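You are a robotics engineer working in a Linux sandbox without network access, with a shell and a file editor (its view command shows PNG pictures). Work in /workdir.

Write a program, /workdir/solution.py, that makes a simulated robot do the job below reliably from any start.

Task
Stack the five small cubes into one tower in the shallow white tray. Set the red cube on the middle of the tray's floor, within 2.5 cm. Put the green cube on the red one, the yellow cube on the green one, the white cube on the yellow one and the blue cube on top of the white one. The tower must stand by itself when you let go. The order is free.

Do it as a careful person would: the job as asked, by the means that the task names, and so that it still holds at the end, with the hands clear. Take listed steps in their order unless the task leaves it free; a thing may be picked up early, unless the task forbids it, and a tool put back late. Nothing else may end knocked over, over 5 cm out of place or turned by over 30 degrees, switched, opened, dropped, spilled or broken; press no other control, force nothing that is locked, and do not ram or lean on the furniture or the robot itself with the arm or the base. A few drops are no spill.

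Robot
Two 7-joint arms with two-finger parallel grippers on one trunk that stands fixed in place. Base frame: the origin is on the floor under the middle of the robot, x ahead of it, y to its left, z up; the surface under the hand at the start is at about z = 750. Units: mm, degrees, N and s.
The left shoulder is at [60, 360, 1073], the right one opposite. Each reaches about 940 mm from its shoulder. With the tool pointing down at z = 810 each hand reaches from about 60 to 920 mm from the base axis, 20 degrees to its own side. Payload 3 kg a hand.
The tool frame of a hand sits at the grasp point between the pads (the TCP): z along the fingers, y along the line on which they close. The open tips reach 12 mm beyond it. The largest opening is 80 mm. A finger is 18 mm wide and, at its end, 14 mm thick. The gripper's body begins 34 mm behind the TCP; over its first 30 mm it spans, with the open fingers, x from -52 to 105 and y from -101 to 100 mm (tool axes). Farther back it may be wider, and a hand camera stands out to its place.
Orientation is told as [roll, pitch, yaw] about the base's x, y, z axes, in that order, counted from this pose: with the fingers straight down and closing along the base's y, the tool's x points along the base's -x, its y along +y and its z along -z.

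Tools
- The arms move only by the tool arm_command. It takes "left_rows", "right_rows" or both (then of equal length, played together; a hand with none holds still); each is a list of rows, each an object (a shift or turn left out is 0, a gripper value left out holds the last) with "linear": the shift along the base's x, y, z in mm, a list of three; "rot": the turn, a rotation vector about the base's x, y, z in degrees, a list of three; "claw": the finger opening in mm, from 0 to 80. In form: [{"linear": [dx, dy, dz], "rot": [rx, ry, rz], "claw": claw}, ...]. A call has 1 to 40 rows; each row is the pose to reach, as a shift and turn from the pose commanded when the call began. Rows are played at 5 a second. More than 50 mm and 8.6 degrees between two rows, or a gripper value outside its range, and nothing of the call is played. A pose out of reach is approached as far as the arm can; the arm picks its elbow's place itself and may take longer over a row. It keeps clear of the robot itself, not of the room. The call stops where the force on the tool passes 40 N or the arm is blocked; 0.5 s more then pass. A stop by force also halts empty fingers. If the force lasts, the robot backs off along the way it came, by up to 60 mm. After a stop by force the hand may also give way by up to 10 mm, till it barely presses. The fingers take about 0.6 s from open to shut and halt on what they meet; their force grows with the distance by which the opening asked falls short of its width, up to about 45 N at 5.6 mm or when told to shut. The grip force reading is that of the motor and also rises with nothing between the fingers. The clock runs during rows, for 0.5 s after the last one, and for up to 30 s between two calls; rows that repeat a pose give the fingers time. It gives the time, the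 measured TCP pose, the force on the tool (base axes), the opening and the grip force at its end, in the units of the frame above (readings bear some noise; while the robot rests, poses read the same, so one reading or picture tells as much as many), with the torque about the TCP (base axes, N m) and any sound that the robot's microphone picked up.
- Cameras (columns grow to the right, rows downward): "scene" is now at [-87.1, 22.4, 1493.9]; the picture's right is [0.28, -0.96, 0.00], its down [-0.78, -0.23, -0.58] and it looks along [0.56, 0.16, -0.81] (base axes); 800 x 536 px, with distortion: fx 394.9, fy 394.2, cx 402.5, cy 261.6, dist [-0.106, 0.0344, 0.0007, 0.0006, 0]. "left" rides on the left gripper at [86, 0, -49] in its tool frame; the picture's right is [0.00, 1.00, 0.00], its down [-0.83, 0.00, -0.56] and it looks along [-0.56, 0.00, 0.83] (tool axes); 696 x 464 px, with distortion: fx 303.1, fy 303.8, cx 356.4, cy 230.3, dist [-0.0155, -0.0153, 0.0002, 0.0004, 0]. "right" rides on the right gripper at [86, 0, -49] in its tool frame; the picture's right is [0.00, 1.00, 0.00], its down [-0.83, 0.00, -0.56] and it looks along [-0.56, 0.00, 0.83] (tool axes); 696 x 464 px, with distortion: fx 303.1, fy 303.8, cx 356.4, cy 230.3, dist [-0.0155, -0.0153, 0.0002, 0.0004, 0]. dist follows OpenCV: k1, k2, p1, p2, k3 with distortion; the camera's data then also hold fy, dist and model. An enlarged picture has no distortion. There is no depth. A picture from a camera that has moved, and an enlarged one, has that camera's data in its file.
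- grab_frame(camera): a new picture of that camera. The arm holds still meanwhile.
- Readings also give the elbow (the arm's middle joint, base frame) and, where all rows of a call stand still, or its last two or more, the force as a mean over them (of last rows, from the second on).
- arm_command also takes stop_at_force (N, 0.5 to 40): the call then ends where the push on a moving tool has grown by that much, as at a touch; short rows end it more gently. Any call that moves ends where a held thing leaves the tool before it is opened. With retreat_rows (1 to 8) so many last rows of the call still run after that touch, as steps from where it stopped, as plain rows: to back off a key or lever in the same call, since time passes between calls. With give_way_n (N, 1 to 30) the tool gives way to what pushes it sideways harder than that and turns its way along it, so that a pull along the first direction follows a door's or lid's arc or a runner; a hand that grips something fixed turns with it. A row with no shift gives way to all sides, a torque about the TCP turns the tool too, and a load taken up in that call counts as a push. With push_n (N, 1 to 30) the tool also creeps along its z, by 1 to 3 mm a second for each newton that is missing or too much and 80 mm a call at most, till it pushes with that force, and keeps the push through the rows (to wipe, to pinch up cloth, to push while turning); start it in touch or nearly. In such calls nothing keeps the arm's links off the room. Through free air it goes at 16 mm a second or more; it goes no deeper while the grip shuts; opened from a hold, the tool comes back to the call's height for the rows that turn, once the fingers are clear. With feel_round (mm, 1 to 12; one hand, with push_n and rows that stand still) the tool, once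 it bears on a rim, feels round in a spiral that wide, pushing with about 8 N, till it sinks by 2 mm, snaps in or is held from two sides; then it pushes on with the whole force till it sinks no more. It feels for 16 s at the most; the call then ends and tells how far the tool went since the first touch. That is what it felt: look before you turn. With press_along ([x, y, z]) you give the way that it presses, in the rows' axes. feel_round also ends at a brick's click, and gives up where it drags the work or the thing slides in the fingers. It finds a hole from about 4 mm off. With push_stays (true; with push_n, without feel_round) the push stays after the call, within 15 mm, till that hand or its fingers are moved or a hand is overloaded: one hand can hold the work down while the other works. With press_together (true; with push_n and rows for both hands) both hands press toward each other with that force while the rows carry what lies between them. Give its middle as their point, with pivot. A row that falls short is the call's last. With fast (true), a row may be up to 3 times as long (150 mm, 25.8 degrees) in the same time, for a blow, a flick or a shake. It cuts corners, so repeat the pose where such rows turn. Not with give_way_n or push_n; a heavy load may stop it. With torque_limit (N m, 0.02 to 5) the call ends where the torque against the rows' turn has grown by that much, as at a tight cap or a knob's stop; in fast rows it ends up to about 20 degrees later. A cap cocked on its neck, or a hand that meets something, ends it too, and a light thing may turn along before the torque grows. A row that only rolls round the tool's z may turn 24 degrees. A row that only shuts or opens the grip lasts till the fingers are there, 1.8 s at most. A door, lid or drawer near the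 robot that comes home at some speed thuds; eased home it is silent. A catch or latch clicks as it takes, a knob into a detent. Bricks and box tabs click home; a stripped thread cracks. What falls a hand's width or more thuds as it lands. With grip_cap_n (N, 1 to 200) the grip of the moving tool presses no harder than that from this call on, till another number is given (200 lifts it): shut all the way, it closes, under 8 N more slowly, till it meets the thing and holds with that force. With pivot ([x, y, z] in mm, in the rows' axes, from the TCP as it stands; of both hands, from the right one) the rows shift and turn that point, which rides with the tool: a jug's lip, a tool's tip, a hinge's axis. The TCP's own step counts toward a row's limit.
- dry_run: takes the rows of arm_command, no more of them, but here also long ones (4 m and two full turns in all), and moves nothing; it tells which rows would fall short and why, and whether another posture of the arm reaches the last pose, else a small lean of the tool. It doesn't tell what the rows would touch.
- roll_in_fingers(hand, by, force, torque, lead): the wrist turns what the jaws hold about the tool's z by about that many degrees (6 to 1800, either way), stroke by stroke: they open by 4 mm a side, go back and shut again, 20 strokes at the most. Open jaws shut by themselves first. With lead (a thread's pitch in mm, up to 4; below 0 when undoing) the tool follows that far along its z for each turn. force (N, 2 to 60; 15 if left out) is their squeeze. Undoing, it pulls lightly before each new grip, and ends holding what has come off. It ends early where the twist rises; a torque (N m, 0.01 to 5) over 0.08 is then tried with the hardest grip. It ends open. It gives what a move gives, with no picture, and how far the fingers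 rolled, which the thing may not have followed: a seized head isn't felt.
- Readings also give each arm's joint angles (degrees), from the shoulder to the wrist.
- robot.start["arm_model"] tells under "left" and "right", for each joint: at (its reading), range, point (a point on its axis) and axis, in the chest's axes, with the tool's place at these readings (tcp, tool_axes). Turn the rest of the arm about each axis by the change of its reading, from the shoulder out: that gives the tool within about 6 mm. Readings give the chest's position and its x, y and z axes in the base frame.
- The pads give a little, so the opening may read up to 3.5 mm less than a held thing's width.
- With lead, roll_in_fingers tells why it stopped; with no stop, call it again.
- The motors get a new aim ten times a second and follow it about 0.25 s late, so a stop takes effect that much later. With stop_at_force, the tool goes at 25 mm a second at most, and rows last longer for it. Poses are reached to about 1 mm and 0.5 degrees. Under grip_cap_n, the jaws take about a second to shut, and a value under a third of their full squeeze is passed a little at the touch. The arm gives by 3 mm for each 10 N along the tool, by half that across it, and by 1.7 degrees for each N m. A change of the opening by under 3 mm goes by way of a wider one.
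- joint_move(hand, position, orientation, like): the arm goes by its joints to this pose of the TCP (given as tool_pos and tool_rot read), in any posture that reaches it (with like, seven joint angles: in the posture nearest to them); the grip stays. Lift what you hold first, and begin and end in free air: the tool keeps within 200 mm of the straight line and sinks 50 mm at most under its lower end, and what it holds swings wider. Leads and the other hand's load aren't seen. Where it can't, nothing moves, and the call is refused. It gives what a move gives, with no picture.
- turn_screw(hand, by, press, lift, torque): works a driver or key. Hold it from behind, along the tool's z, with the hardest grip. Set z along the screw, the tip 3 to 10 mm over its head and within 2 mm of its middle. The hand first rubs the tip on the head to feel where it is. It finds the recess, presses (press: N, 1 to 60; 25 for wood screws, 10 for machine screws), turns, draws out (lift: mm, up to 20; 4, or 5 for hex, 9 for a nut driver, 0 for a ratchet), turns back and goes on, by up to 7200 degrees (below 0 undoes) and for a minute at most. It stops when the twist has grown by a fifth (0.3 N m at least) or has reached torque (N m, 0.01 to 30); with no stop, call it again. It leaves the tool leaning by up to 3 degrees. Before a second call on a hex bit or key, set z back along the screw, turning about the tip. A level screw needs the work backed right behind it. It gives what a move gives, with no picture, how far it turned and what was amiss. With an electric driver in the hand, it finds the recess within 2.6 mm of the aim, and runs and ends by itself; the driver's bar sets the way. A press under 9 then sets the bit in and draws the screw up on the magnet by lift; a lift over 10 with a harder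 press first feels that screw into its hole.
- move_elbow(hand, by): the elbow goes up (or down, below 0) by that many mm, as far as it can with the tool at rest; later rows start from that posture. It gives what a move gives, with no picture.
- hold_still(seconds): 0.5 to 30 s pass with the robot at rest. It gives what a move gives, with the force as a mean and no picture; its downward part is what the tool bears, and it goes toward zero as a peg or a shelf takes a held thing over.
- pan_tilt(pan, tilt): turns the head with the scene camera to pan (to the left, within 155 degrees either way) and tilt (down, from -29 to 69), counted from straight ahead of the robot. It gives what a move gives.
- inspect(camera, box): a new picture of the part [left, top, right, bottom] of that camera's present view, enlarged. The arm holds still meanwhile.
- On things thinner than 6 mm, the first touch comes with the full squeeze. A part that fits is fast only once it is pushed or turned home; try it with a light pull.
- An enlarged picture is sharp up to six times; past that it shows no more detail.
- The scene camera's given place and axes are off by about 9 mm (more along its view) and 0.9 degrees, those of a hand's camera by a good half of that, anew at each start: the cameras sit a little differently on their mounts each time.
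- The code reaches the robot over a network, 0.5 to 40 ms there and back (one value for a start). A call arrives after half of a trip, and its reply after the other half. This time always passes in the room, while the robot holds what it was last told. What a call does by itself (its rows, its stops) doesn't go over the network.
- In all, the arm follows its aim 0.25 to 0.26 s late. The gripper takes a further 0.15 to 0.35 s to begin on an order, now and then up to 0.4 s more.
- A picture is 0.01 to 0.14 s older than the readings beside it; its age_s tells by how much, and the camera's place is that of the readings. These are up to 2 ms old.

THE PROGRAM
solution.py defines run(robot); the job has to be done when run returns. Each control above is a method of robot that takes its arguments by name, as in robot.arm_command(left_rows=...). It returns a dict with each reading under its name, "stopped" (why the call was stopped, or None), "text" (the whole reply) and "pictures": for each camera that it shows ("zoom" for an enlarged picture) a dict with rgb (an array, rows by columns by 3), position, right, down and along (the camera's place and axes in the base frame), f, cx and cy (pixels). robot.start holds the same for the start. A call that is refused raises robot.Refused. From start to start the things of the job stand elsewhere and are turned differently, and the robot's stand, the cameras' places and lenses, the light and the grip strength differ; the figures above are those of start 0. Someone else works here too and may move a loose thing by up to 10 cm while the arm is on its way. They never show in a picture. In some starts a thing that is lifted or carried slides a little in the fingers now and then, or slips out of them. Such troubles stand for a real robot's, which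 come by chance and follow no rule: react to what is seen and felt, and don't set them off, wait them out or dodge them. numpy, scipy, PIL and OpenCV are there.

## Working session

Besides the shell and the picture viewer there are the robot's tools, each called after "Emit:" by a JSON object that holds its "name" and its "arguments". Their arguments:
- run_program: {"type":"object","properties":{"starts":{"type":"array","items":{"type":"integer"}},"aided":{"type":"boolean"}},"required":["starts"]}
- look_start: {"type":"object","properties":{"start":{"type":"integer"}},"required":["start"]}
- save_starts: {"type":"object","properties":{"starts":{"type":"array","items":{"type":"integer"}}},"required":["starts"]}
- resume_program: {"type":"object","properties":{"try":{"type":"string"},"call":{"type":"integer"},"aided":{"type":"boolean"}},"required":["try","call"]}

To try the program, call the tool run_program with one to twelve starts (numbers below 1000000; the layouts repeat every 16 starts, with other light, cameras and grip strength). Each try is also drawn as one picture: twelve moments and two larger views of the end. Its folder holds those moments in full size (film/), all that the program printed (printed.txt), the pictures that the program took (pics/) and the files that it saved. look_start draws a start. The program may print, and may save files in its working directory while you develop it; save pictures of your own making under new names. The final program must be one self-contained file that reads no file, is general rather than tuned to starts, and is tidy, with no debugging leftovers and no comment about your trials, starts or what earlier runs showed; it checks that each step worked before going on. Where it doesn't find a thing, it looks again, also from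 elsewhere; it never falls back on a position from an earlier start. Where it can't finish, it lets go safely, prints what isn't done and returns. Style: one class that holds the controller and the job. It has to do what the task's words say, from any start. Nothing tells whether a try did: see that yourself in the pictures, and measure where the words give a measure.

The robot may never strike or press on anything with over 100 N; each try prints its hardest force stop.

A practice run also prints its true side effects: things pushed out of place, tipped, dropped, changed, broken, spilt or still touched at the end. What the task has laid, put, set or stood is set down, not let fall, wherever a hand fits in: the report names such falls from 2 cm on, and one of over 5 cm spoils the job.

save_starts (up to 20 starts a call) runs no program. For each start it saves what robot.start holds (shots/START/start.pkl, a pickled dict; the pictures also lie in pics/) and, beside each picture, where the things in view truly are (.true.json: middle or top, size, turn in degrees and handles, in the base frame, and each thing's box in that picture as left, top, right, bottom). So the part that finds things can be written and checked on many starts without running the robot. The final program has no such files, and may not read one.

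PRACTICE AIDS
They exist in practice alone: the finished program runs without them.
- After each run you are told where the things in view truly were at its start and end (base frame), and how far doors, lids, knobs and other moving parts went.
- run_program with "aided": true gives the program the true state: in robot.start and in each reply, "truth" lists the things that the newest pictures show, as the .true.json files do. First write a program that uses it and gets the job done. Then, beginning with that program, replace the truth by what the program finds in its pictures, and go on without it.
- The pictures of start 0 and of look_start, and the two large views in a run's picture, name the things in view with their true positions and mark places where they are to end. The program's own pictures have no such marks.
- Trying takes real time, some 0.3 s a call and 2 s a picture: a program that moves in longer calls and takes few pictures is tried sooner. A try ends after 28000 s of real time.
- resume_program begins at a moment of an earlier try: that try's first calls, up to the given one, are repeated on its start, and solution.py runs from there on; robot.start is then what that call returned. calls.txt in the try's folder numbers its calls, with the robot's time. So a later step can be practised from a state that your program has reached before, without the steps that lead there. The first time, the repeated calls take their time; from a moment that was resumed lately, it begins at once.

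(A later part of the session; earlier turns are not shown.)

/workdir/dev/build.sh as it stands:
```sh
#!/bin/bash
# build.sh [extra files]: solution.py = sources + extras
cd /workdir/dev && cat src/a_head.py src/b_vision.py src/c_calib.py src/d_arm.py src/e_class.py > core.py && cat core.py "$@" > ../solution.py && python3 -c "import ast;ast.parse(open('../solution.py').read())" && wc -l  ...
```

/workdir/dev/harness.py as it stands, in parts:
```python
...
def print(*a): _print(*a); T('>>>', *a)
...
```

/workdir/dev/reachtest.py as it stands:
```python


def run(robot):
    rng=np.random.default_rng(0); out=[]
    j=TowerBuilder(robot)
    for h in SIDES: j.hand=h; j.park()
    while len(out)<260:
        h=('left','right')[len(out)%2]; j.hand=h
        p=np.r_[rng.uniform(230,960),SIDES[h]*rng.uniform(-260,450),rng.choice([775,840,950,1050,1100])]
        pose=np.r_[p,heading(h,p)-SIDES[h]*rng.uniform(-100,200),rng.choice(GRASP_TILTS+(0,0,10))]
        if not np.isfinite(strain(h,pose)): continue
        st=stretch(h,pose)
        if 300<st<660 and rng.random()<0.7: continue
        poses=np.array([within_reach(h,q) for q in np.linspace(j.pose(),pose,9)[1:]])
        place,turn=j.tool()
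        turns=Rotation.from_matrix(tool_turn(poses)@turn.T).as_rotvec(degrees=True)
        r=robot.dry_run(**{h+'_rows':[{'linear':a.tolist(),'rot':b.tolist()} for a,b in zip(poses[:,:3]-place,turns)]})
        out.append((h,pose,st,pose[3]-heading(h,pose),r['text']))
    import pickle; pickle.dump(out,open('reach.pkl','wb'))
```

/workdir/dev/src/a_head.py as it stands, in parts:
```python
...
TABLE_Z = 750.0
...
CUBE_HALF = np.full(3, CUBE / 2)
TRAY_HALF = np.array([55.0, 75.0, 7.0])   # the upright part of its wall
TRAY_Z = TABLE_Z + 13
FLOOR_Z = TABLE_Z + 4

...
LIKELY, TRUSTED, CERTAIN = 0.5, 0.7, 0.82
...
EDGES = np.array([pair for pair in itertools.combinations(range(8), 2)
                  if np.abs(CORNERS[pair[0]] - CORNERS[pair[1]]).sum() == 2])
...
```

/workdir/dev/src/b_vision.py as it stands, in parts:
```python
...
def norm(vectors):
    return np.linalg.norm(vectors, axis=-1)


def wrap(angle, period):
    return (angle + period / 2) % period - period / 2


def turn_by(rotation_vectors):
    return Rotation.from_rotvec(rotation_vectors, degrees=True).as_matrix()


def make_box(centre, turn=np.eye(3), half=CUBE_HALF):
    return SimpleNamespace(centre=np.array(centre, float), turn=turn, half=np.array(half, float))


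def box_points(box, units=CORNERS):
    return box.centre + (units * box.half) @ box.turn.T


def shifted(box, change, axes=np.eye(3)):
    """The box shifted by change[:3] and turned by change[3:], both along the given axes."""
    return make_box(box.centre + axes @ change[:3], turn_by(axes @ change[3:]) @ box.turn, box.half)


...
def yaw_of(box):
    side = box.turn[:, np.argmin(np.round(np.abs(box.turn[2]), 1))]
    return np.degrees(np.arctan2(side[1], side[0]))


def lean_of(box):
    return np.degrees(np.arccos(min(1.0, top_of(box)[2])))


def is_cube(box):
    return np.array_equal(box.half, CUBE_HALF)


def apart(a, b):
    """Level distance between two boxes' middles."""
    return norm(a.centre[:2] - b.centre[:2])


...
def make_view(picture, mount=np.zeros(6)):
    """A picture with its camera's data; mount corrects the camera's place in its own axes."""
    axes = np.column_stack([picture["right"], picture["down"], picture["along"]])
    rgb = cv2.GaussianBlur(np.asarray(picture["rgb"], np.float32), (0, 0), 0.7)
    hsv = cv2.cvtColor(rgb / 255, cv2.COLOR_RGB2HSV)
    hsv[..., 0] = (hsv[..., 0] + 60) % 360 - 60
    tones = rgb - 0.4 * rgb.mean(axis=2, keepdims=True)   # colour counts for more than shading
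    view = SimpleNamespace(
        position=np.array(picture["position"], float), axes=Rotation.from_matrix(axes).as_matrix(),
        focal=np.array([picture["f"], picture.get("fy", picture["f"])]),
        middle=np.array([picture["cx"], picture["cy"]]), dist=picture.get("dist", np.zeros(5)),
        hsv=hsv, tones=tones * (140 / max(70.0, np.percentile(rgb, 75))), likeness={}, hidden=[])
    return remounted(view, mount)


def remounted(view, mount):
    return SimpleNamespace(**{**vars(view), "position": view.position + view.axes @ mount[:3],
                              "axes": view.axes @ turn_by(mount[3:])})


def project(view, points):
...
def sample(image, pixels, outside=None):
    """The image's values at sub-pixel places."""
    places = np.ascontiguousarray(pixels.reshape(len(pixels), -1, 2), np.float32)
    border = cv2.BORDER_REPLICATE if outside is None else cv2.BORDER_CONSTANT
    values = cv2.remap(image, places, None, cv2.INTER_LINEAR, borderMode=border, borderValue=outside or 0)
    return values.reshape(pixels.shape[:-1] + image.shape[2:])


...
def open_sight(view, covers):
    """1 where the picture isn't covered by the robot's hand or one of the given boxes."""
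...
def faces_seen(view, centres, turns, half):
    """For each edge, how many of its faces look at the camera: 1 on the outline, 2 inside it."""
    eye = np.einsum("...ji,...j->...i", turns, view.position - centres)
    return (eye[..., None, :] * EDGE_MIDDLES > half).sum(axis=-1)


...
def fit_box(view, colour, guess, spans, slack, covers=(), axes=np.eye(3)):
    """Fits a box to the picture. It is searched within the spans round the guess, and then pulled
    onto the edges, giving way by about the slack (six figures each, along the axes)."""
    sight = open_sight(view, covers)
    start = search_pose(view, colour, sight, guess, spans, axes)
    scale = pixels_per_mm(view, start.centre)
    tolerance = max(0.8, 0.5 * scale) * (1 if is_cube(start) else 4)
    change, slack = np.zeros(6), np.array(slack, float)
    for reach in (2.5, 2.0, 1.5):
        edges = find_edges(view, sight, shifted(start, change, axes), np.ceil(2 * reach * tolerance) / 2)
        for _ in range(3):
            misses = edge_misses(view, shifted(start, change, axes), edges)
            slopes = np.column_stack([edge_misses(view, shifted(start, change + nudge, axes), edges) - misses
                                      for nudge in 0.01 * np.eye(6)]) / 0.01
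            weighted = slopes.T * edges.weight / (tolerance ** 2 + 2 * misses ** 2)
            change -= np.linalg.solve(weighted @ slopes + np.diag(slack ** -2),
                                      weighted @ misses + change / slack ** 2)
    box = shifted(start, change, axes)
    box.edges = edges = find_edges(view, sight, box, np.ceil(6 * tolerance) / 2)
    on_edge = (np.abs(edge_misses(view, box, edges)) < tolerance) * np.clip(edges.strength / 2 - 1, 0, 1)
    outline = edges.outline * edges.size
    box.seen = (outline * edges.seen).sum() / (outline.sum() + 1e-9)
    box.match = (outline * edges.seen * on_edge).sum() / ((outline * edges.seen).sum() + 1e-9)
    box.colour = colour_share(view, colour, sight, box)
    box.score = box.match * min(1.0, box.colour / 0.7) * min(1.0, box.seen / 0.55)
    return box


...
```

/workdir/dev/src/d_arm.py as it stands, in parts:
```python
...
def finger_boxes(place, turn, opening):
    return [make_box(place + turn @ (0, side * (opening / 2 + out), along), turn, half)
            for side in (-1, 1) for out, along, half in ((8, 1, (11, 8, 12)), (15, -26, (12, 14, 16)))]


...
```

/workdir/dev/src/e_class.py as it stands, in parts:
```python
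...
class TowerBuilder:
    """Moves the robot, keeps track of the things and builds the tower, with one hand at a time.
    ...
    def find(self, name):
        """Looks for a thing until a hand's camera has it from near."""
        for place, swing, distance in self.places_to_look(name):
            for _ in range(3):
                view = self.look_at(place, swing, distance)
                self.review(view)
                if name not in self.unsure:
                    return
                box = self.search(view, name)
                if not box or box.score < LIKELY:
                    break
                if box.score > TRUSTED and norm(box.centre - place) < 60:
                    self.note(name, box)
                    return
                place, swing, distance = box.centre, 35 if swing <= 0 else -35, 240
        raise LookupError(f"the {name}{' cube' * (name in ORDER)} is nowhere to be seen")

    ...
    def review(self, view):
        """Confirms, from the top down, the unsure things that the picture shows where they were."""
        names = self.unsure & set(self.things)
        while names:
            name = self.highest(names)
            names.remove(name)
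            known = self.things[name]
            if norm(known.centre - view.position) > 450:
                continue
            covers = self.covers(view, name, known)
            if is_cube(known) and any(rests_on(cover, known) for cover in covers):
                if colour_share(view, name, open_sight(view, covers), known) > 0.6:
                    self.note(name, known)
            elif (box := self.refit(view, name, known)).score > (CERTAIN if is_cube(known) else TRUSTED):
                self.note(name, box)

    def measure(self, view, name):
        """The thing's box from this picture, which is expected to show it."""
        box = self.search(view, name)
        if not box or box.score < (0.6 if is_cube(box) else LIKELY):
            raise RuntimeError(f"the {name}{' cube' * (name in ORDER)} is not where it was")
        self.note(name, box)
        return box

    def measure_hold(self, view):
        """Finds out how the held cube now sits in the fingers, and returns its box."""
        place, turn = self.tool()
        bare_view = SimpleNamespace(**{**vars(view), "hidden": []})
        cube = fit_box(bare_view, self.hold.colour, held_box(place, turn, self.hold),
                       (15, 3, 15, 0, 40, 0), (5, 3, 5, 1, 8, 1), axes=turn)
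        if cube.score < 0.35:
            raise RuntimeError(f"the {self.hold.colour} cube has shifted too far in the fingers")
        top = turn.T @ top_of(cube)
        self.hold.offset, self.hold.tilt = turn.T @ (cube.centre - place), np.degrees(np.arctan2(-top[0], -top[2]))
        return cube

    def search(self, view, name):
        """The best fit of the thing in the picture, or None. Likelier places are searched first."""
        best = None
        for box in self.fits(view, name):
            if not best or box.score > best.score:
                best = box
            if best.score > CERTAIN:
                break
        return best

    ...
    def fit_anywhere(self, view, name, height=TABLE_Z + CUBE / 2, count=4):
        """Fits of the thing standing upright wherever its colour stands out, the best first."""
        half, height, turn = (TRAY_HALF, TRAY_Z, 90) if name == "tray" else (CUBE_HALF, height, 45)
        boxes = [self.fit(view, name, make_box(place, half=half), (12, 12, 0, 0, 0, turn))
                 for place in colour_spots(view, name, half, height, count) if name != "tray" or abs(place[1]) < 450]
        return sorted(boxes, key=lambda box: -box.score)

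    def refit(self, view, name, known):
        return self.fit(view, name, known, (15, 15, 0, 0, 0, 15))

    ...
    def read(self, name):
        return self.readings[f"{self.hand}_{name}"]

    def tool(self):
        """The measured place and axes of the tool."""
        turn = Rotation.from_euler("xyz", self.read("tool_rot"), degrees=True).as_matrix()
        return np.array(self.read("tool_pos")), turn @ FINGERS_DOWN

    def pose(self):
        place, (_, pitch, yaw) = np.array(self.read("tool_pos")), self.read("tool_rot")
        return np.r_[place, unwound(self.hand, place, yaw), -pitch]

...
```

```bash
cd /workdir && cut -c1-210 runs/009_start0/trace.txt | head -150
```

```text
  #1 t2 l n8 [ 399.7  399.1 1031.5   -0.     0.1] err [-0.3 -0.9  1.5] F [-0.7 -0.4 -0.1] o 79.9 g 0.0  
  #2 t5 r n12 [ 399.4 -399.6 1030.7    0.     0.1] err [-0.6  0.4  0.7] F [ 0.1 -0.1  0.2] o 80.1 g 0.0  
  #4 overlook
calibrate left {'blue': array([952.5,  91.8, 770.9]), 'green': array([680.1, -42.9, 771.7]), 'red': array([522.5, 157.2, 769. ]), 'tray': array([561.5, -49.2, 763. ]), 'white': array([599.1, 343.2, 770.1]), 'ye
  #5 t12 l n12 [522.6 157.9 967.6 -63.6   0.1] err [ 0.1  0.7 -2.4] F [ 0.   0.5 -0.8] o 79.9 g 0.2  
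  #6 look left
  #7 t15 l n8 [492.4 157.6 901.9 -23.6  10. ] err [-0.1  0.4  1.9] F [1.  1.5 0.7] o 79.9 g 0.1  
  #8 look left
  #9 t18 l n7 [522.6 158.  929.1 -23.7 -19.9] err [ 0.1  0.8 -0.9] F [-1.2  0.5 -0.5] o 79.9 g 0.1  
  #10 look left
  #11 t22 l n9 [522.2 155.6 969.3  16.2  -0.1] err [-0.3 -1.6 -0.7] F [-0.3 -0.2  0. ] o 79.9 g 0.0  
  #12 look left
      refit green [671.3 -41.7 771.7] yaw 37.9 lean 1.6 s 1.00 (m 1.00 c 1.00 v 1.00)
    note green [671.3 -41.7 771.7] yaw 37.9 lean 1.6 s 1.00 (m 1.00 c 1.00 v 1.00)
      refit blue [823.8 226.7 773.1] yaw 37.8 lean 1.7 s 1.00 (m 1.00 c 0.80 v 0.76)
    note blue [823.8 226.7 773.1] yaw 37.8 lean 1.7 s 1.00 (m 1.00 c 0.80 v 0.76)
      refit white [574.6 363.3 775.2] yaw -25.2 lean 0.7 s 0.00 (m 0.00 c 0.00 v 0.00)
      refit red [510.4 158.8 769.2] yaw -22.6 lean 0.4 s 1.00 (m 1.00 c 1.00 v 1.00)
    note red [510.4 158.8 769.2] yaw -22.6 lean 0.4 s 1.00 (m 1.00 c 1.00 v 1.00)
      refit tray [549.2 -49.  763. ] yaw 0.5 lean 0.1 s 1.00 (m 1.00 c 1.00 v 1.00)
    note tray [549.2 -49.  763. ] yaw 0.5 lean 0.1 s 1.00 (m 1.00 c 1.00 v 1.00)
      refit white [584.6 344.7 773.5] yaw 37.5 lean 1.6 s 0.94 (m 0.94 c 1.00 v 0.56)
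    note white [584.6 344.7 773.5] yaw 37.5 lean 1.6 s 0.94 (m 0.94 c 1.00 v 0.56)
mount [ 4.3 -5.   6.1 -0.2 -0.   0.5] unsure {'yellow'}
calibrate right {'blue': array([823.8, 226.7, 773.1]), 'green': array([671.3, -41.7, 771.7]), 'red': array([510.4, 158.8, 769.2]), 'tray': array([549.2, -49. , 763. ]), 'white': array([584.6, 344.7, 773.5]), 'y
  #13 t28 l n9 [ 399.7  400.1 1028.7    0.1    0.1] err [-0.3  0.1 -1.3] F [0.9 0.4 0.1] o 79.9 g 0.0  
  #14 t31 r n14 [670.9 -41.2 968.8 -12.4  -0.1] err [-0.4  0.5 -1.2] F [-0.3  0.9  0.3] o 80.1 g 0.1  
  #15 look right
  #16 t35 r n8 [642.1 -42.1 900.6  27.5  10.1] err [ 0.8 -0.4  0.6] F [-0.5  0.7  0.2] o 80.1 g 0.0  
  #17 look right
  #18 t39 r n7 [671.1 -41.9 930.3  27.5 -19.8] err [-0.2 -0.2  0.3] F [-0.2 -0.5  0.7] o 80.1 g 0.2  
  #19 look right
  #20 t42 r n9 [671.1 -42.4 970.1  67.3  -0.4] err [-0.2 -0.7  0.1] F [-0.1 -0.4 -0.3] o 80.1 g 0.1  
  #21 look right
      refit yellow [ 749.3 -224.9  767.9] yaw -33.7 lean 0.8 s 1.00 (m 1.00 c 1.00 v 1.00)
    note yellow [ 749.3 -224.9  767.9] yaw -33.7 lean 0.8 s 1.00 (m 1.00 c 1.00 v 1.00)
mount [ 1.6 -0.5  1.  -0.1 -0.4  0.3] unsure set()
grasp red left [510.4 158.8 773.2 -22.6  -0.3] open 72 cost 1 direct True set() stretch 417 0.3s
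  #22 t48 r n14 [ 399.9 -400.4 1029.7   -0.     0.1] err [-0.1 -0.4 -0.3] F [-0.3 -0.9 -0.8] o 80.1 g 0.1  
  #23 t49 l n1 [ 400.1  400.  1028.7    0.1    0.1] err [0. 0. 0.] F [ 1.1  0.4 -0.9] o 72.1 g 0.0  
  #24 t52 l n11 [510.  160.  840.6 -22.5  -0.5] err [-0.4  1.2  1.4] F [ 0.3  0.4 -0.2] o 72.1 g 0.0  
  #25 look left
      refit red [510.6 158.9 770.2] yaw -22.8 lean 0.6 s 1.00 (m 1.00 c 1.00 v 1.00)
    search red [510.6 158.9 770.2] yaw -22.8 lean 0.6 s 1.00 (m 1.00 c 1.00 v 1.00) 0.4s
    note red [510.6 158.9 770.2] yaw -22.8 lean 0.6 s 1.00 (m 1.00 c 1.00 v 1.00)
  #26 t53 l n3 [511.1 159.2 841.4 -23.   -0.5] err [0.5 0.3 0.8] F [ 0.4 -0.4 -0.7] o 72.1 g 0.1  
  #27 t54 l n3 [510.2 158.3 840.2 -23.   -0.1] err [-0.4 -0.6 -0.4] F [ 0.   0.  -0.2] o 72.1 g 0.0  
  #28 t55 l n3 [510.2 159.2 840.3 -23.   -0. ] err [-0.4  0.3 -0.3] F [-0.7  0.6 -0.6] o 72.1 g 0.0  
  #29 t59 l n16 [511.3 158.1 774.5 -22.6  -0.2] err [ 0.7 -0.8  0.3] F [-0.7  0.2 -0.2] o 72.1 g 0.0 {'stop_at_force': 5} 
  #30 look left
      refit red [510.6 159.  770.7] yaw -23.1 lean 0.5 s 1.00 (m 1.00 c 1.00 v 0.63)
  #31 t61 l n1 [511.  158.2 774.4 -22.7  -0.6] err [-0.3  0.1 -0.1] F [ 0.1 -1.1  0.3] o 39.3 g 44.7  
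stack 0
  #32 t63 l n6 [509.9 159.1 833.7 -22.6  -0.4] err [-1.1  0.9 -1.3] F [-1.3  1.4 -0.1] o 39.3 g 44.3  
  #33 t66 l n11 [550.3 -49.6 881.2   0.2  -0.1] err [ 1.2 -0.6  1.2] F [ 0.  -0.5  0.3] o 39.3 g 44.6  
  #34 look left
    hold [549.7 -48.8 877.4] yaw -0.1 lean 0.1 s 1.00 (m 1.00 c 1.00 v 0.62) [0.5 0.9 3.8] -0.2
      refit tray [553.  -48.8 762.9] yaw -0.4 lean 0.1 s 0.97 (m 0.97 c 0.99 v 1.00)
    search tray [553.  -48.8 762.9] yaw -0.4 lean 0.1 s 0.97 (m 0.97 c 0.99 v 1.00) 0.1s
    note tray [553.  -48.8 762.9] yaw -0.4 lean 0.1 s 0.97 (m 0.97 c 0.99 v 1.00)
  #35 t67 l n3 [553.8 -50.5 881.6   0.2  -0.1] err [ 0.2 -0.8  0.4] F [-0.1 -0.6 -1. ] o 39.3 g 44.5  
  #36 t68 l n3 [553.6 -49.6 881.2  -0.3  -0.1] err [0.  0.1 0. ] F [ 0.2  0.4 -0.5] o 39.3 g 44.5  
  #37 t73 l n22 [553.  -49.5 784.7  -0.8  -0.6] err [-0.6  0.2 -0.1] F [0.5 0.2 0.1] o 39.3 g 44.8 {'stop_at_force': 5} 
  #38 t74 l n3 [554.1 -49.6 784.5  -0.3  -0.1] err [ 0.5  0.1 -0.3] F [ 0.7 -0.1 -0.2] o 39.3 g 43.9  
  #39 t77 l n17 [554.5 -49.8 778.8  -0.3  -0.1] err [ 0.4 -0.2  9. ] F [0.2 0.  0.6] o 39.3 g 44.8 {'stop_at_force': 3} ["stopped in row 10 (left hand): the force on the tool changed by as much as was asked; th
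  #40 look left
    hold [554.  -48.8 775.4] yaw -0.5 lean 0.3 s 1.00 (m 1.00 c 1.00 v 0.61) [0.5 1.  3.4] -0.4
>>> Set the red cube on the tray
  #41 t78 l n1 [554.6 -48.7 779.   -0.3  -0.1] err [0.1 1.1 0.2] F [-0.3 -0.7  0.1] o 56.8 g 0.0  
find red
  #42 t80 l n6 [554.3 -48.8 845.   -0.3  -0. ] err [-0.3 -0.1 -0.4] F [1.  0.5 0.1] o 56.8 g 0.0  
  #43 t82 l n8 [475.8  16.1 944.  -39.6  10.1] err [0.1 0.1 0.3] F [ 0.1  0.5 -0.1] o 56.8 g 0.1  
  #44 look left
      refit red [555.4 -49.4 772.3] yaw 0.0 lean 0.5 s 1.00 (m 1.00 c 1.00 v 1.00)
    note red [555.4 -49.4 772.3] yaw 0.0 lean 0.5 s 1.00 (m 1.00 c 1.00 v 1.00)
      refit tray [554.4 -49.4 762.6] yaw -2.1 lean 0.2 s 0.70 (m 0.70 c 1.00 v 1.00)
find tray
  #45 t84 l n3 [474.3  15.  931.5 -39.6  10. ] err [-0.5 -1.   0.2] F [ 0.  -0.2  0.6] o 56.8 g 0.1  
  #46 look left
      refit tray [553.9 -49.4 762.5] yaw -2.1 lean 0.2 s 0.58 (m 0.58 c 1.00 v 1.00)
      refit tray [553.9 -49.4 762.5] yaw -2.1 lean 0.2 s 0.58 (m 0.58 c 1.00 v 1.00)
    search tray [550.3 -48.6 763. ] yaw 0.3 lean 0.1 s 0.71 (m 0.71 c 1.00 v 0.91) 0.6s
    note tray [550.3 -48.6 763. ] yaw 0.3 lean 0.1 s 0.71 (m 0.71 c 1.00 v 0.91)
grasp green right [671.3 -41.7 775.7  37.9  -1.1] open 72 cost 3 direct True set() stretch 612 0.2s
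  #47 t88 l n13 [ 399.4  400.  1028.1    0.    -0.1] err [-0.6  0.  -1.9] F [ 0.2  0.3 -0.2] o 56.8 g 0.0  
  #48 t89 r n1 [ 400.3 -400.3 1029.7    0.1   -0. ] err [ 0.1 -0.1 -0.1] F [ 0.2  0.2 -0.5] o 72.2 g 0.0  
  #49 t92 r n15 [671.  -40.8 843.6  38.1  -1.3] err [-0.3  0.9  1.3] F [ 0.2 -0.1  0.1] o 72.2 g 0.1  
  #50 look right
      refit green [671.9 -43.6 768.6] yaw 39.4 lean 0.1 s 1.00 (m 1.00 c 1.00 v 1.00)
    search green [671.9 -43.6 768.6] yaw 39.4 lean 0.1 s 1.00 (m 1.00 c 1.00 v 1.00) 0.1s
    note green [671.9 -43.6 768.6] yaw 39.4 lean 0.1 s 1.00 (m 1.00 c 1.00 v 1.00)
  #51 t94 r n3 [671.5 -44.2 842.6  39.1  -0.8] err [-0.4 -0.6 -1. ] F [ 0.4 -0.1 -0.3] o 72.2 g 0.1  
  #52 t95 r n3 [671.7 -43.3 844.   39.5  -1.1] err [-0.2  0.3  0.4] F [0.7 0.  0.7] o 72.2 g 0.0  
  #53 t98 r n17 [672.3 -43.9 772.1  39.5  -1.1] err [ 0.4 -0.3 -0.5] F [ 0.1 -0.4  0.8] o 72.2 g 0.0 {'stop_at_force': 5} 
  #54 look right
      refit green [671.9 -43.3 769.1] yaw 39.2 lean 0.2 s 1.00 (m 1.00 c 1.00 v 0.74)
  #55 t100 r n1 [672.3 -43.9 772.2  39.5  -1.1] err [0.  0.  0.1] F [ 0.4  0.6 -0.3] o 39.4 g 45.1  
stack 1
  #56 t102 r n6 [671.9 -44.5 842.5  39.5  -1.1] err [-0.4 -0.6  0.2] F [-0.4  0.  -0.5] o 39.4 g 45.1  
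  #57 t104 r n8 [556.3 -49.7 880.6  -0.3  -0. ] err [ 0.9 -0.3  0.6] F [-0.2 -0.1  0.1] o 39.4 g 45.2  
  #58 look right
    hold [556.5 -49.8 877.5] yaw -0.5 lean 0.8 s 1.00 (m 1.00 c 1.00 v 0.74) [-0.2 -0.1  3.1] -0.7
      refit red [553.5 -49.2 771.7] yaw -0.6 lean 0.6 s 1.00 (m 1.00 c 1.00 v 1.00)
    search red [553.5 -49.2 771.7] yaw -0.6 lean 0.6 s 1.00 (m 1.00 c 1.00 v 1.00) 0.1s
    note red [553.5 -49.2 771.7] yaw -0.6 lean 0.6 s 1.00 (m 1.00 c 1.00 v 1.00)
  #59 t105 r n3 [554.1 -48.9 880.   -0.3  -0.5] err [ 0.7  0.1 -0.6] F [ 0.3  0.2 -1. ] o 39.4 g 45.0  
  #60 t106 r n3 [553.5 -47.8 880.1  -0.8  -1.1] err [ 0.1  1.2 -0.5] F [-0.5  0.2 -0.5] o 39.4 g 45.0  
  #61 t108 r n3 [552.4 -48.9 880.1  -0.8  -1. ] err [-1.   0.1 -0.5] F [ 0.5 -0.8  0.6] o 39.4 g 44.8  
  #62 t111 r n14 [553.8 -49.7 824.5  -0.3  -0.6] err [ 0.4 -0.7  0.4] F [ 0.7 -1.1 -0.3] o 39.4 g 45.3 {'stop_at_force': 5} 
  #63 t112 r n3 [553.6 -49.9 824.2  -0.7  -0.6] err [ 0.2 -0.9  0.1] F [ 0.6 -0.1 -0.7] o 39.4 g 44.9  
  #64 t113 r n3 [552.7 -48.1 824.1  -0.7  -0.6] err [-0.7  0.9 -0. ] F [ 0.2 -0.8 -0.7] o 39.4 g 45.7  
  #65 t114 r n3 [553.6 -48.9 824.4  -0.2  -0.6] err [0.2 0.1 0.3] F [-0.4 -0.3 -0.2] o 39.4 g 45.2  
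  #66 t117 r n18 [553.6 -49.3 816.3  -0.2  -1.1] err [ 0.  -0.4  7.2] F [-0.4  0.2  0.3] o 39.4 g 44.8 {'stop_at_force': 3} ["stopped in row 12 (right hand): the force on the tool changed by as much as was aske
  #67 look right
    hold [554.  -49.5 813.2] yaw -0.5 lean 0.4 s 1.00 (m 1.00 c 1.00 v 0.74) [-0.4 -0.2  3.1] -0.7
>>> Set the green cube on the red one
  #68 t118 r n1 [553.6 -49.3 816.2  -0.2  -1.1] err [ 0.   0.  -0.1] F [ 0.5 -0.5  0.1] o 56.3 g 0.1  
find green
  #69 t120 r n6 [554.3 -49.4 882.7  -0.2  -1.1] err [ 0.7 -0.1 -0.5] F [ 0.3 -0.1  0.5] o 56.3 g 0.1  
  #70 t122 r n7 [ 467.2 -101.8  981.1   31.9   10.2] err [-0.8  1.8 -0.5] F [1.1 0.6 0.1] o 56.3 g 0.1  
  #71 look right
      refit green [555.6 -49.4 811. ] yaw -1.0 lean 0.4 s 0.98 (m 0.98 c 1.00 v 1.00)
    note green [555.6 -49.4 811. ] yaw -1.0 lean 0.4 s 0.98 (m 0.98 c 1.00 v 1.00)
    note red [553.5 -49.2 771.7] yaw -0.6 lean 0.6 s 1.00 (m 1.00 c 1.00 v 1.00)
      refit tray [549.8 -50.1 762.6] yaw -1.0 lean 0.1 s 0.64 (m 0.64 c 1.00 v 0.86)
find tray
  #72 t124 r n4 [ 464.2 -104.5  932.8   32.4   10.1] err [-0.4 -1.5  1.4] F [ 1.   0.1 -0.2] o 56.3 g 0.1  
  #73 look right
      refit tray [550.1 -49.4 762.4] yaw -1.3 lean 0.1 s 0.68 (m 0.68 c 1.00 v 0.87)
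      refit tray [550.1 -49.4 762.4] yaw -1.3 lean 0.1 s 0.68 (m 0.68 c 1.00 v 0.87)
    search tray [550.1 -49.4 762.4] yaw -1.3 lean 0.1 s 0.68 (m 0.68 c 1.00 v 0.87) 0.4s
  #74 t126 r n7 [ 522.8 -118.3  901.5   67.5    9.9] err [ 1.1 -0.8 -0.4] F [-0.2  0.6 -0.6] o 56.3 g 0.0  
  #75 look right
      refit tray [551.1 -51.9 762.2] yaw -1.4 lean 0.1 s 0.82 (m 0.82 c 1.00 v 0.83)
    note tray [551.1 -51.9 762.2] yaw -1.4 lean 0.1 s 0.82 (m 0.82 c 1.00 v 0.83)
grasp yellow right [ 749.3 -224.9  771.9   56.3    0.4] open 72 cost 8 direct True set() stretch 621 0.1s
  #76 t128 r n1 [ 522.6 -118.4  901.7   67.4    9.9] err [-0.2 -0.1  0.2] F [-0.5 -0.2  0.7] o 72.3 g 0.0  
  #77 t130 r n9 [ 749.3 -225.3  836.5   56.3    0.5] err [-0.  -0.4 -1.4] F [-0.7 -0.5  0.1] o 72.3 g 0.1  
  #78 look right
      refit yellow [ 749.2 -222.3  768.7] yaw -33.1 lean 0.2 s 0.98 (m 0.98 c 1.00 v 1.00)
    search yellow [ 749.2 -222.3  768.7] yaw -33.1 lean 0.2 s 0.98 (m 0.98 c 1.00 v 1.00) 0.1s
    note yellow [ 749.2 -222.3  768.7] yaw -33.1 lean 0.2 s 0.98 (m 0.98 c 1.00 v 1.00)
  #79 t131 r n3 [ 749.1 -221.8  837.8   56.9    0.3] err [-0.1  0.5  1.3] F [0.  1.  0.1] o 72.3 g 0.1  
  #80 t132 r n3 [ 749.2 -221.8  836.8   56.8    0.3] err [-0.   0.5  0.3] F [-0.3 -0.6 -0.3] o 72.3 g 0.2  
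  #81 t136 r n15 [ 748.6 -222.2  771.7   56.8    0.5] err [-0.6  0.1 -1. ] F [ 0.  -0.1 -0.3] o 72.3 g 0.1 {'stop_at_force': 5} 
  #82 look right
      refit yellow [ 749.  -222.6  769. ] yaw -34.1 lean 0.3 s 1.00 (m 1.00 c 0.99 v 0.74)
  #83 t138 r n1 [ 748.6 -222.2  771.7   56.8    0.5] err [0. 0. 0.] F [ 0.4 -0.1  0.2] o 39.5 g 44.5  
stack 2
  #84 t140 r n6 [ 748.8 -222.3  835.2   56.9    0.3] err [ 0.2 -0.1  0.2] F [ 0.6  0.1 -0.3] o 39.5 g 44.7  
```

View /workdir/runs/009_start0/film.png

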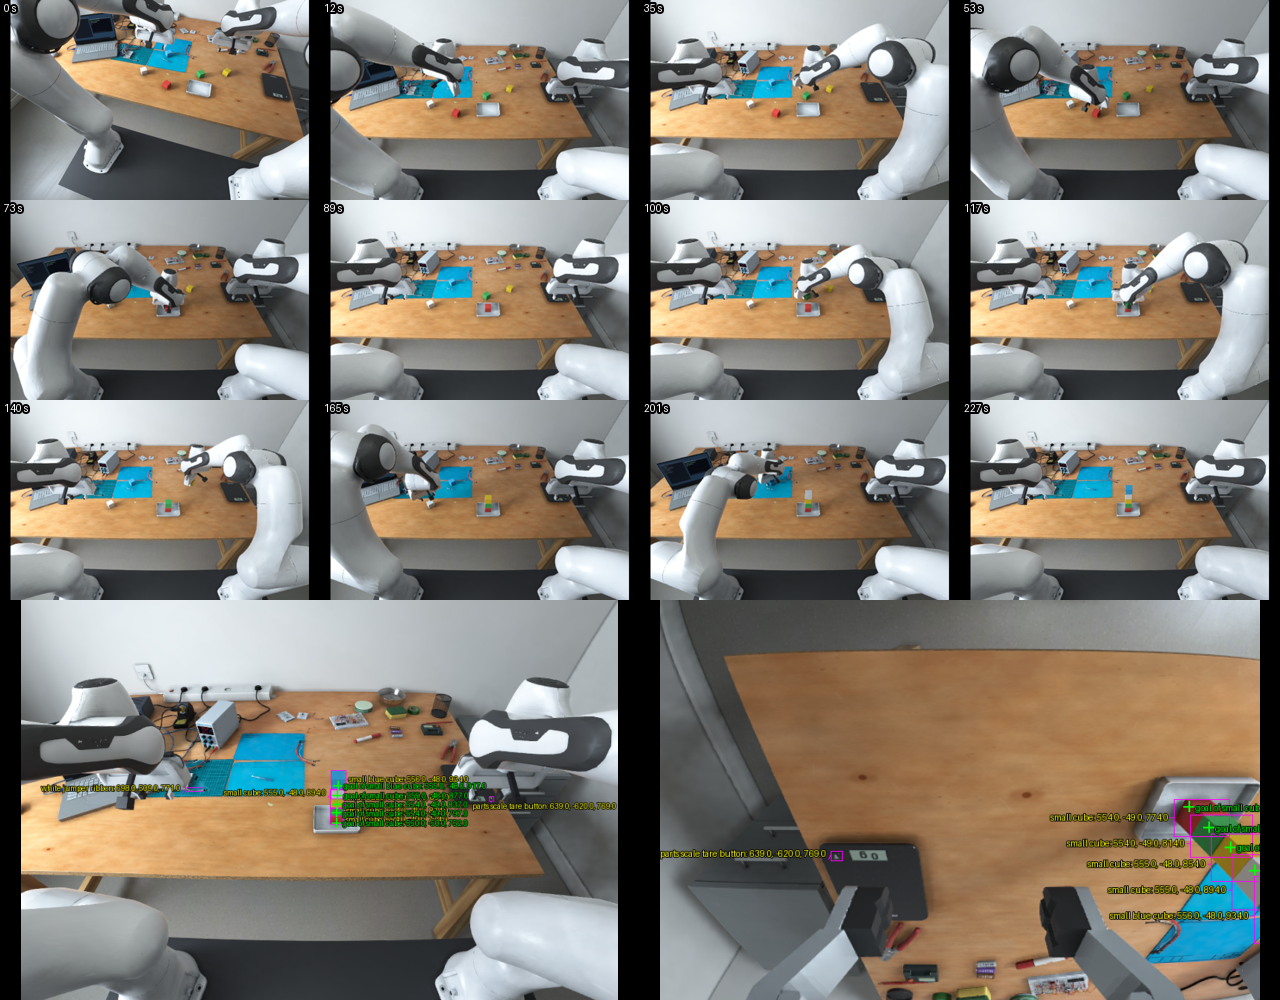

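```bash
cd /workdir && grep -E "find|tray|note|>>>|grasp|cpu" runs/009_start0/trace.txt | tail -48 | cut -c1-150; ls runs/009_start0/pics | head -20 | tr '\n' ' '; cat runs/009_start0/pics/04[3-5]*.json | head -c 700
```

```text
    note green [671.9 -43.6 768.6] yaw 39.4 lean 0.1 s 1.00 (m 1.00 c 1.00 v 1.00)
    note red [553.5 -49.2 771.7] yaw -0.6 lean 0.6 s 1.00 (m 1.00 c 1.00 v 1.00)
>>> Set the green cube on the red one
find green
    note green [555.6 -49.4 811. ] yaw -1.0 lean 0.4 s 0.98 (m 0.98 c 1.00 v 1.00)
    note red [553.5 -49.2 771.7] yaw -0.6 lean 0.6 s 1.00 (m 1.00 c 1.00 v 1.00)
      refit tray [549.8 -50.1 762.6] yaw -1.0 lean 0.1 s 0.64 (m 0.64 c 1.00 v 0.86)
find tray
      refit tray [550.1 -49.4 762.4] yaw -1.3 lean 0.1 s 0.68 (m 0.68 c 1.00 v 0.87)
      refit tray [550.1 -49.4 762.4] yaw -1.3 lean 0.1 s 0.68 (m 0.68 c 1.00 v 0.87)
    search tray [550.1 -49.4 762.4] yaw -1.3 lean 0.1 s 0.68 (m 0.68 c 1.00 v 0.87) 0.4s
      refit tray [551.1 -51.9 762.2] yaw -1.4 lean 0.1 s 0.82 (m 0.82 c 1.00 v 0.83)
    note tray [551.1 -51.9 762.2] yaw -1.4 lean 0.1 s 0.82 (m 0.82 c 1.00 v 0.83)
grasp yellow right [ 749.3 -224.9  771.9   56.3    0.4] open 72 cost 8 direct True set() stretch 621 0.1s
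    note yellow [ 749.2 -222.3  768.7] yaw -33.1 lean 0.2 s 0.98 (m 0.98 c 1.00 v 1.00)
    note green [554.3 -49.4 812.8] yaw -0.3 lean 0.4 s 1.00 (m 1.00 c 1.00 v 0.71)
>>> Set the yellow cube on the green one
find yellow
    note yellow [555.4 -48.3 851.9] yaw -1.2 lean 0.7 s 0.98 (m 0.98 c 1.00 v 1.00)
    note green [554.3 -49.4 812.8] yaw -0.3 lean 0.4 s 1.00 (m 1.00 c 1.00 v 0.71)
    note red [553.5 -49.2 771.7] yaw -0.6 lean 0.6 s 1.00 (m 1.00 c 1.00 v 1.00)
      refit tray [556.5 -49.8 762. ] yaw -0.5 lean 0.1 s 0.84 (m 0.84 c 1.00 v 0.85)
    note tray [556.5 -49.8 762. ] yaw -0.5 lean 0.1 s 0.84 (m 0.84 c 1.00 v 0.85)
grasp white left [584.6 344.7 777.5  37.5   1.3] open 72 cost 6 direct True set() stretch 443 0.2s
    note white [587.1 345.4 770.8] yaw 37.3 lean 0.9 s 0.96 (m 0.96 c 1.00 v 1.00)
    note yellow [554.9 -47.4 854.7] yaw -1.7 lean 0.6 s 0.98 (m 0.98 c 1.00 v 0.71)
>>> Set the white cube on the yellow one
find white
    note white [555.  -47.1 894.2] yaw -1.2 lean 0.7 s 1.00 (m 1.00 c 1.00 v 1.00)
    note yellow [554.9 -47.4 854.7] yaw -1.7 lean 0.6 s 0.98 (m 0.98 c 1.00 v 0.71)
    note green [554.3 -49.4 812.8] yaw -0.3 lean 0.4 s 1.00 (m 1.00 c 1.00 v 0.71)
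    note red [553.5 -49.2 771.7] yaw -0.6 lean 0.6 s 1.00 (m 1.00 c 1.00 v 1.00)
      refit tray [554.4 -49.8 762. ] yaw -1.6 lean 0.1 s 0.84 (m 0.84 c 1.00 v 0.83)
    note tray [554.4 -49.8 762. ] yaw -1.6 lean 0.1 s 0.84 (m 0.84 c 1.00 v 0.83)
grasp blue left [823.8 226.7 777.1  37.8   1.7] open 72 cost 11 direct True set() stretch 689 0.2s
    note blue [822.  226.6 773.3] yaw 38.3 lean 2.3 s 0.98 (m 0.98 c 0.88 v 1.00)
    note white [555.  -46.8 894.7] yaw -1.8 lean 0.4 s 1.00 (m 1.00 c 1.00 v 0.74)
>>> Set the blue cube on the white one
find blue
    note blue [556.7 -48.6 932.9] yaw -0.9 lean 0.6 s 1.00 (m 1.00 c 0.94 v 1.00)
    note white [555.  -46.8 894.7] yaw -1.8 lean 0.4 s 1.00 (m 1.00 c 1.00 v 0.74)
    note yellow [554.9 -47.4 854.7] yaw -1.7 lean 0.6 s 0.98 (m 0.98 c 1.00 v 0.71)
    note green [554.3 -49.4 812.8] yaw -0.3 lean 0.4 s 1.00 (m 1.00 c 1.00 v 0.71)
    note red [553.5 -49.2 771.7] yaw -0.6 lean 0.6 s 1.00 (m 1.00 c 1.00 v 1.00)
      refit tray [554.  -49.9 762. ] yaw -1.0 lean 0.1 s 0.95 (m 0.95 c 1.00 v 0.82)
    note tray [554.  -49.9 762. ] yaw -1.0 lean 0.1 s 0.95 (m 0.95 c 1.00 v 0.82)
>>> The tower stands: red, green, yellow, white, blue
cpu 28.604870686
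000_left.json 000_left.png 000_right.json 000_right.png 000_scene.json 000_scene.png 005_scene.json 005_scene.png 008_left.json 008_left.png 010_left.json 010_left.png 013_left.json 013_left.png 015_left.json 015_left.png 019_right.json 019_right.png 022_right.json 022_right.png {"position": [464.9, -49.4, 930.6], "right": [-0.0031, 1.0, -0.0016], "down": [0.8286, 0.0035, 0.5598], "along": [0.5598, 0.0004, -0.8286], "f": 303.1, "cx": 356.4, "cy": 230.3, "fy": 303.8, "dist": [-0.0155, -0.0153, 0.0002, 0.0004, 0], "model": "radial", "age_s": 0.047}
```

```bash
cd /workdir/dev && cat > rp.py <<'EOF'
import sys,glob,time,pickle,json,os
exec(''.join(open('/workdir/dev/src/'+f).read() for f in('a_head.py','b_vision.py','c_calib.py','d_arm.py','e_class.py')))
np.set_printoptions(suppress=True,precision=1,linewidth=200)
def B(b): return 'None' if not b else f"{b.centre} yaw {wrap(yaw_of(b),90):.1f} lean {lean_of(b):.1f}" + (f" s {b.score:.2f} (m {b.match:.2f} c {b.colour:.2f} v {b.seen:.2f})" if hasattr(b, 'score') else '')
def looks(d):
    """yields (entry, builder, view, bgr)"""
    d=d if '/' in d else '/workdir/runs/'+d
    L=pickle.load(open(d+'/looks.pkl','rb'))
    P=sorted(p for p in glob.glob(d+'/pics/*.png') if 'scene' not in p and '/000_' not in p)
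    assert len(P)==len(L),(len(P),len(L))
    for e,p in zip(L,P):
        def load(e=e,p=p):
            pic=json.load(open(p[:-4]+'.json')); bgr=cv2.imread(p); pic['rgb']=bgr[...,::-1]
            j=TowerBuilder(SimpleNamespace(start=e['read'])); j.hand=e['hand']; j.unsure=set(e['unsure'])
            j.things={k:make_box(**b) for k,b in e['things'].items()}; j.hold=e['hold'] and SimpleNamespace(**e['hold'])
            v=make_view(pic,np.zeros(6) if e['mount'] is None else e['mount']); v.hidden=finger_boxes(*j.tool(),j.read('opening'))
            return j,v,bgr
        yield e,load
def look(d,n):
    return [l for e,l in looks(d) if e['n']==n][0]()
def drawbox(im,view,b,col=(255,0,255),s=1):
    q=project(view,box_points(b)); f=faces_seen(view,b.centre,b.turn,b.half)
    for (a,c),k in zip(EDGES,f):
        if k: cv2.line(im,tuple(((q[a]+.5)*s*16-8).astype(int)),tuple(((q[c]+.5)*s*16-8).astype(int)),col,1,cv2.LINE_AA,4)
def crop(im,view,b,size=500,draw=True,pad=1.3):
    q=project(view,box_points(b)); c=(q.min(0)+q.max(0))/2; r=(q.max(0)-q.min(0)).max()/2*pad; s=size/2/r
    M=np.array([[s,0,size/2-s*c[0]],[0,s,size/2-s*c[1]]]); out=cv2.warpAffine(im,M,(size,size),flags=cv2.INTER_CUBIC)
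    if draw:
        q=q*s+M[:,2]; f=faces_seen(view,b.centre,b.turn,b.half)
        for (a,c),k in zip(EDGES,f):
            if k: cv2.line(out,tuple((q[a]*16).astype(int)),tuple((q[c]*16).astype(int)),(255,0,255),1,cv2.LINE_AA,4)
    return out
def sheet(ims,n=3,path='/tmp/s.png'):
    ims=list(ims)
    while len(ims)%n: ims.append(ims[0]*0)
    cv2.imwrite(path,np.vstack([np.hstack(ims[i:i+n]) for i in range(0,len(ims),n)]))
EOF
cat > t7.py <<'EOF'
from rp import *
T=make_box([550,-50,763],half=TRAY_HALF); ims=[]
for n in(34,44,46,71,73,75):
    j,v,im=look('009_start0',n); ims.append(crop(im,v,T))
sheet(ims)
EOF
python3 t7.py
```

```text
(no output)
```

View /tmp/s.png

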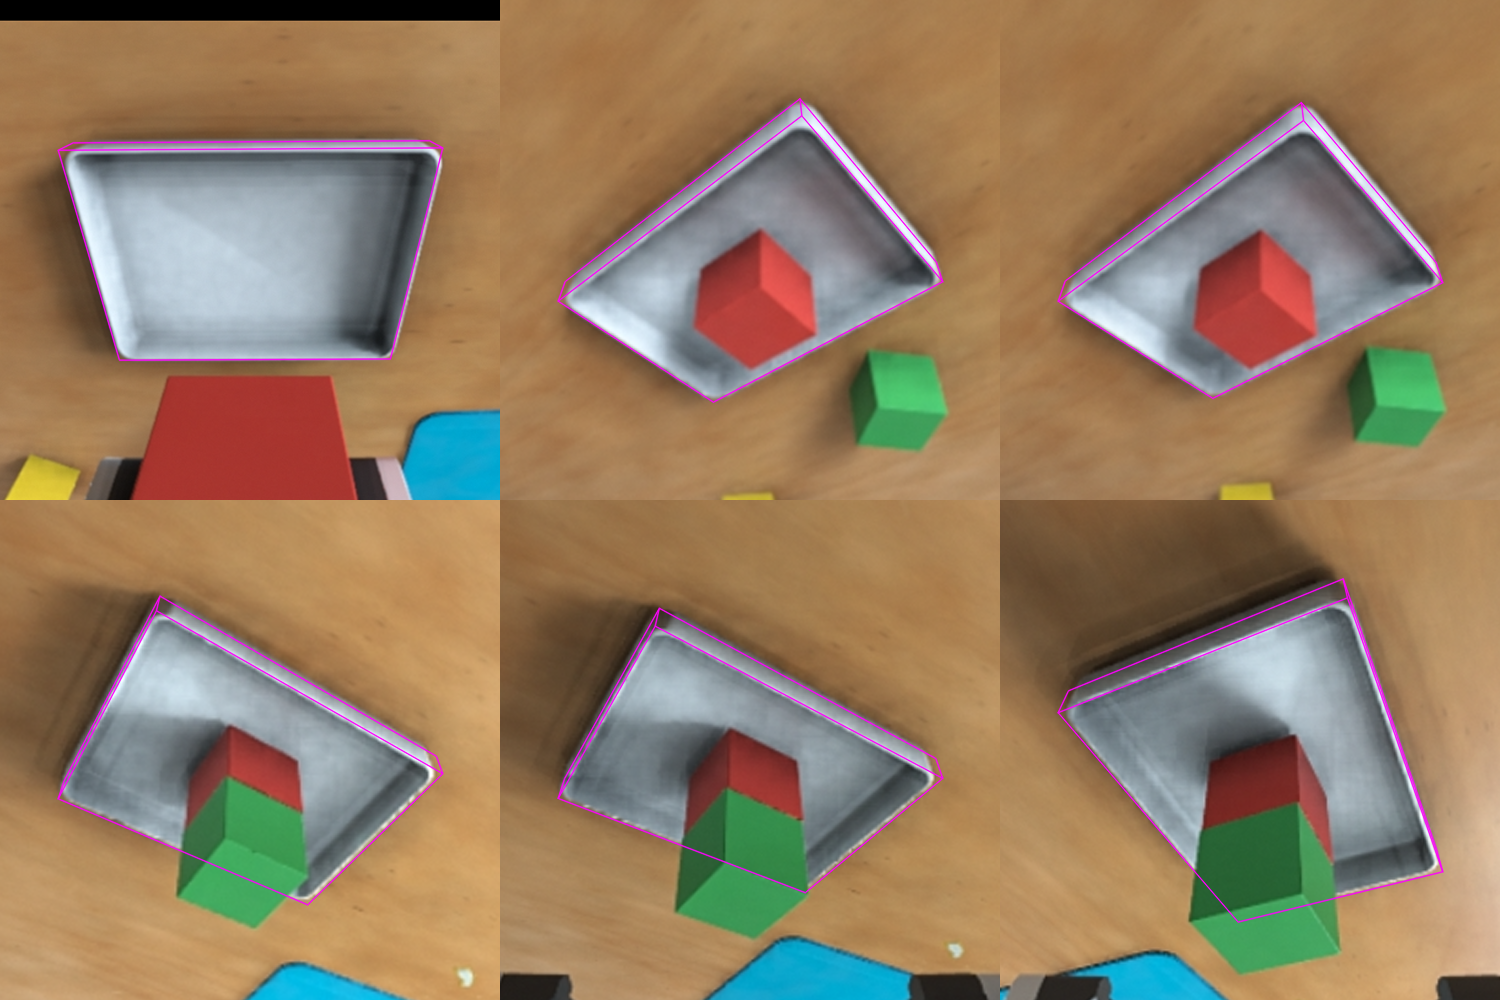

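```bash
cd /workdir/dev && python3 - <<'EOF'
s=open('src/b_vision.py').read()
s=s.replace('''    tones = rgb - 0.4 * rgb.mean(axis=2, keepdims=True)   # colour counts for more than shading
''','''    grey = rgb.mean(axis=2, keepdims=True)
''')
s=s.replace('''        hsv=hsv, tones=tones * (140 / max(70.0, np.percentile(rgb, 75))), likeness={}, hidden=[])
    return remounted(view, mount)


def remounted(view, mount):
    return SimpleNamespace(**{**vars(view), "position": view.position + view.axes @ mount[:3],
                              "axes": view.axes @ turn_by(mount[3:])})
''','''        tones=(rgb - 0.4 * grey) * (140 / max(70.0, np.percentile(rgb, 75))),   # colour before shading
        tints=100 * (rgb - grey) / (grey + 20),                                 # colour alone
        hsv=hsv, likeness={}, hidden=[])
    return remounted(view, mount)


def altered(view, **changes):
    return SimpleNamespace(**{**vars(view), **changes})


def remounted(view, mount):
    return altered(view, position=view.position + view.axes @ mount[:3], axes=view.axes @ turn_by(mount[3:]))
''')
s=s.replace('''    sight = open_sight(view, covers)
    start = search_pose''','''    if not is_cube(guess):
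        view = altered(view, tones=view.tints)   # the shading inside the tray would pass for its edge
    sight = open_sight(view, covers)
    start = search_pose''')
s=s.replace('(1 if is_cube(start) else 4)','(1 if is_cube(start) else TT)')
open('src/b_vision.py','w').write(s)
s=open('src/e_class.py').read()
s=s.replace('''        bare_view = SimpleNamespace(**{**vars(view), "hidden": []})
        cube = fit_box(bare_view,''','''        cube = fit_box(altered(view, hidden=[]),''')
open('src/e_class.py','w').write(s)
EOF
cat > t8.py <<'EOF'
from rp import *
import rp,common
data=[]
for e,l in looks('009_start0'):
    if e['mount'] is not None and not e['hold']:
        j,v,im=l(); j.unsure=set(); data.append((j,v))
for tt,hz in((4,7),(3,7),(2.5,7),(3,9),(2.5,9),(3,8)):
    rp.TT=tt; R=[]
    for j,v in data:
        T=make_box([550,-50,770-hz],half=[55,75,hz])
        if sample(open_sight(v,[]),project(v,box_points(T))[None],0).mean()<.8: continue
        f=j.refit(v,'tray',shifted(T,np.array([5,-6,0,0,0,3.]))); R.append(np.r_[f.centre-T.centre,wrap(yaw_of(f),90),f.score*10])
    R=np.array(R); print(tt,hz,len(R),R.mean(0),R.std(0),R[:,4].min().round(1))
# start pictures: blind search, true and false scores
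import rp
for tt in (4,3,2.5):
  rp.TT=tt; G=[];F=[]
  for i in range(0,32,2):
    s,cubes,tray=common.load(i)
    for h in('left','right','scene'):
        j=TowerBuilder(SimpleNamespace(start=s)); v=make_view(s['pictures'][h])
        if h!='scene': j.hand=h; v.hidden=finger_boxes(*j.tool(),80)
        T=make_box([*tray['centre'][:2],763],half=TRAY_HALF); vis=sample(open_sight(v,[]),project(v,box_points(T))[None],0).mean()
        fs=j.fit_anywhere(v,'tray')
        g=max([f.score for f in fs if apart(f,T)<45],default=0); F+=[f.score for f in fs if apart(f,T)>=45]
        if vis>.9: G.append(g)
  print(tt,len(G),np.sort(G)[:6]*10,np.median(G),np.sort(F)[-5:]*10)
EOF
python3 t8.py
```

```text
4 7 8 [-0.6 -0.   0.2 -0.   9.7] [0.3 1.7 0.2 0.3 0.4] 9.2
3 7 8 [-0.7 -0.   0.3  0.   9.5] [0.4 1.9 0.2 0.3 0.4] 9.2
2.5 7 8 [-0.8  0.   0.5  0.1  9.4] [0.4 2.  0.3 0.4 0.3] 9.1
3 9 8 [ 0.6 -0.  -0.  -0.1  9.7] [0.5 1.  0.3 0.4 0.4] 9.0
2.5 9 8 [ 0.5 -0.   0.  -0.1  9.8] [0.5 1.1 0.4 0.3 0.3] 9.0
3 8 8 [-0.1 -0.   0.2 -0.   9.5] [0.3 1.4 0.3 0.3 0.4] 9.1
4 34 [5.6 7.9 7.9 7.9 8.7 9.1] 0.9999999999838685 [5.4 5.4 5.5 5.6 6.1]
3 34 [5.6 5.6 7.9 7.9 7.9 8. ] 0.9908333938741816 [5.2 5.2 5.3 5.5 6. ]
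2.5 34 [5.6 5.6 6.1 6.3 6.7 8. ] 0.9632165922482459 [5.1 5.1 5.2 5.2 5.9]
```

```bash
cd /workdir/dev && sed -i 's/else TT)/else 4)/' src/b_vision.py && python3 - <<'EOF'
s=open('src/a_head.py').read()
s=s.replace('''TRAY_HALF = np.array([55.0, 75.0, 7.0])   # the upright part of its wall
TRAY_Z = TABLE_Z + 13
''','''TRAY_HALF = np.array([55.0, 75.0, 9.0])   # without its rounded foot
TRAY_Z = TABLE_Z + 11
''')
open('src/a_head.py','w').write(s)
s=open('src/e_class.py').read()
s=s.replace('''        for _ in range(3):
            if norm(self.pose() - pose) > 0.8:''','''        for _ in range(2):
            if norm(self.pose() - pose) > 1.5:''')
s=s.replace('.score > (CERTAIN if is_cube(known) else TRUSTED):','.score > CERTAIN:')
s=s.replace('box.score < (0.6 if is_cube(box) else LIKELY):','box.score < 0.6:')
open('src/e_class.py','w').write(s)
EOF
./build.sh reachtest.py
```

```text
995 core.py
```

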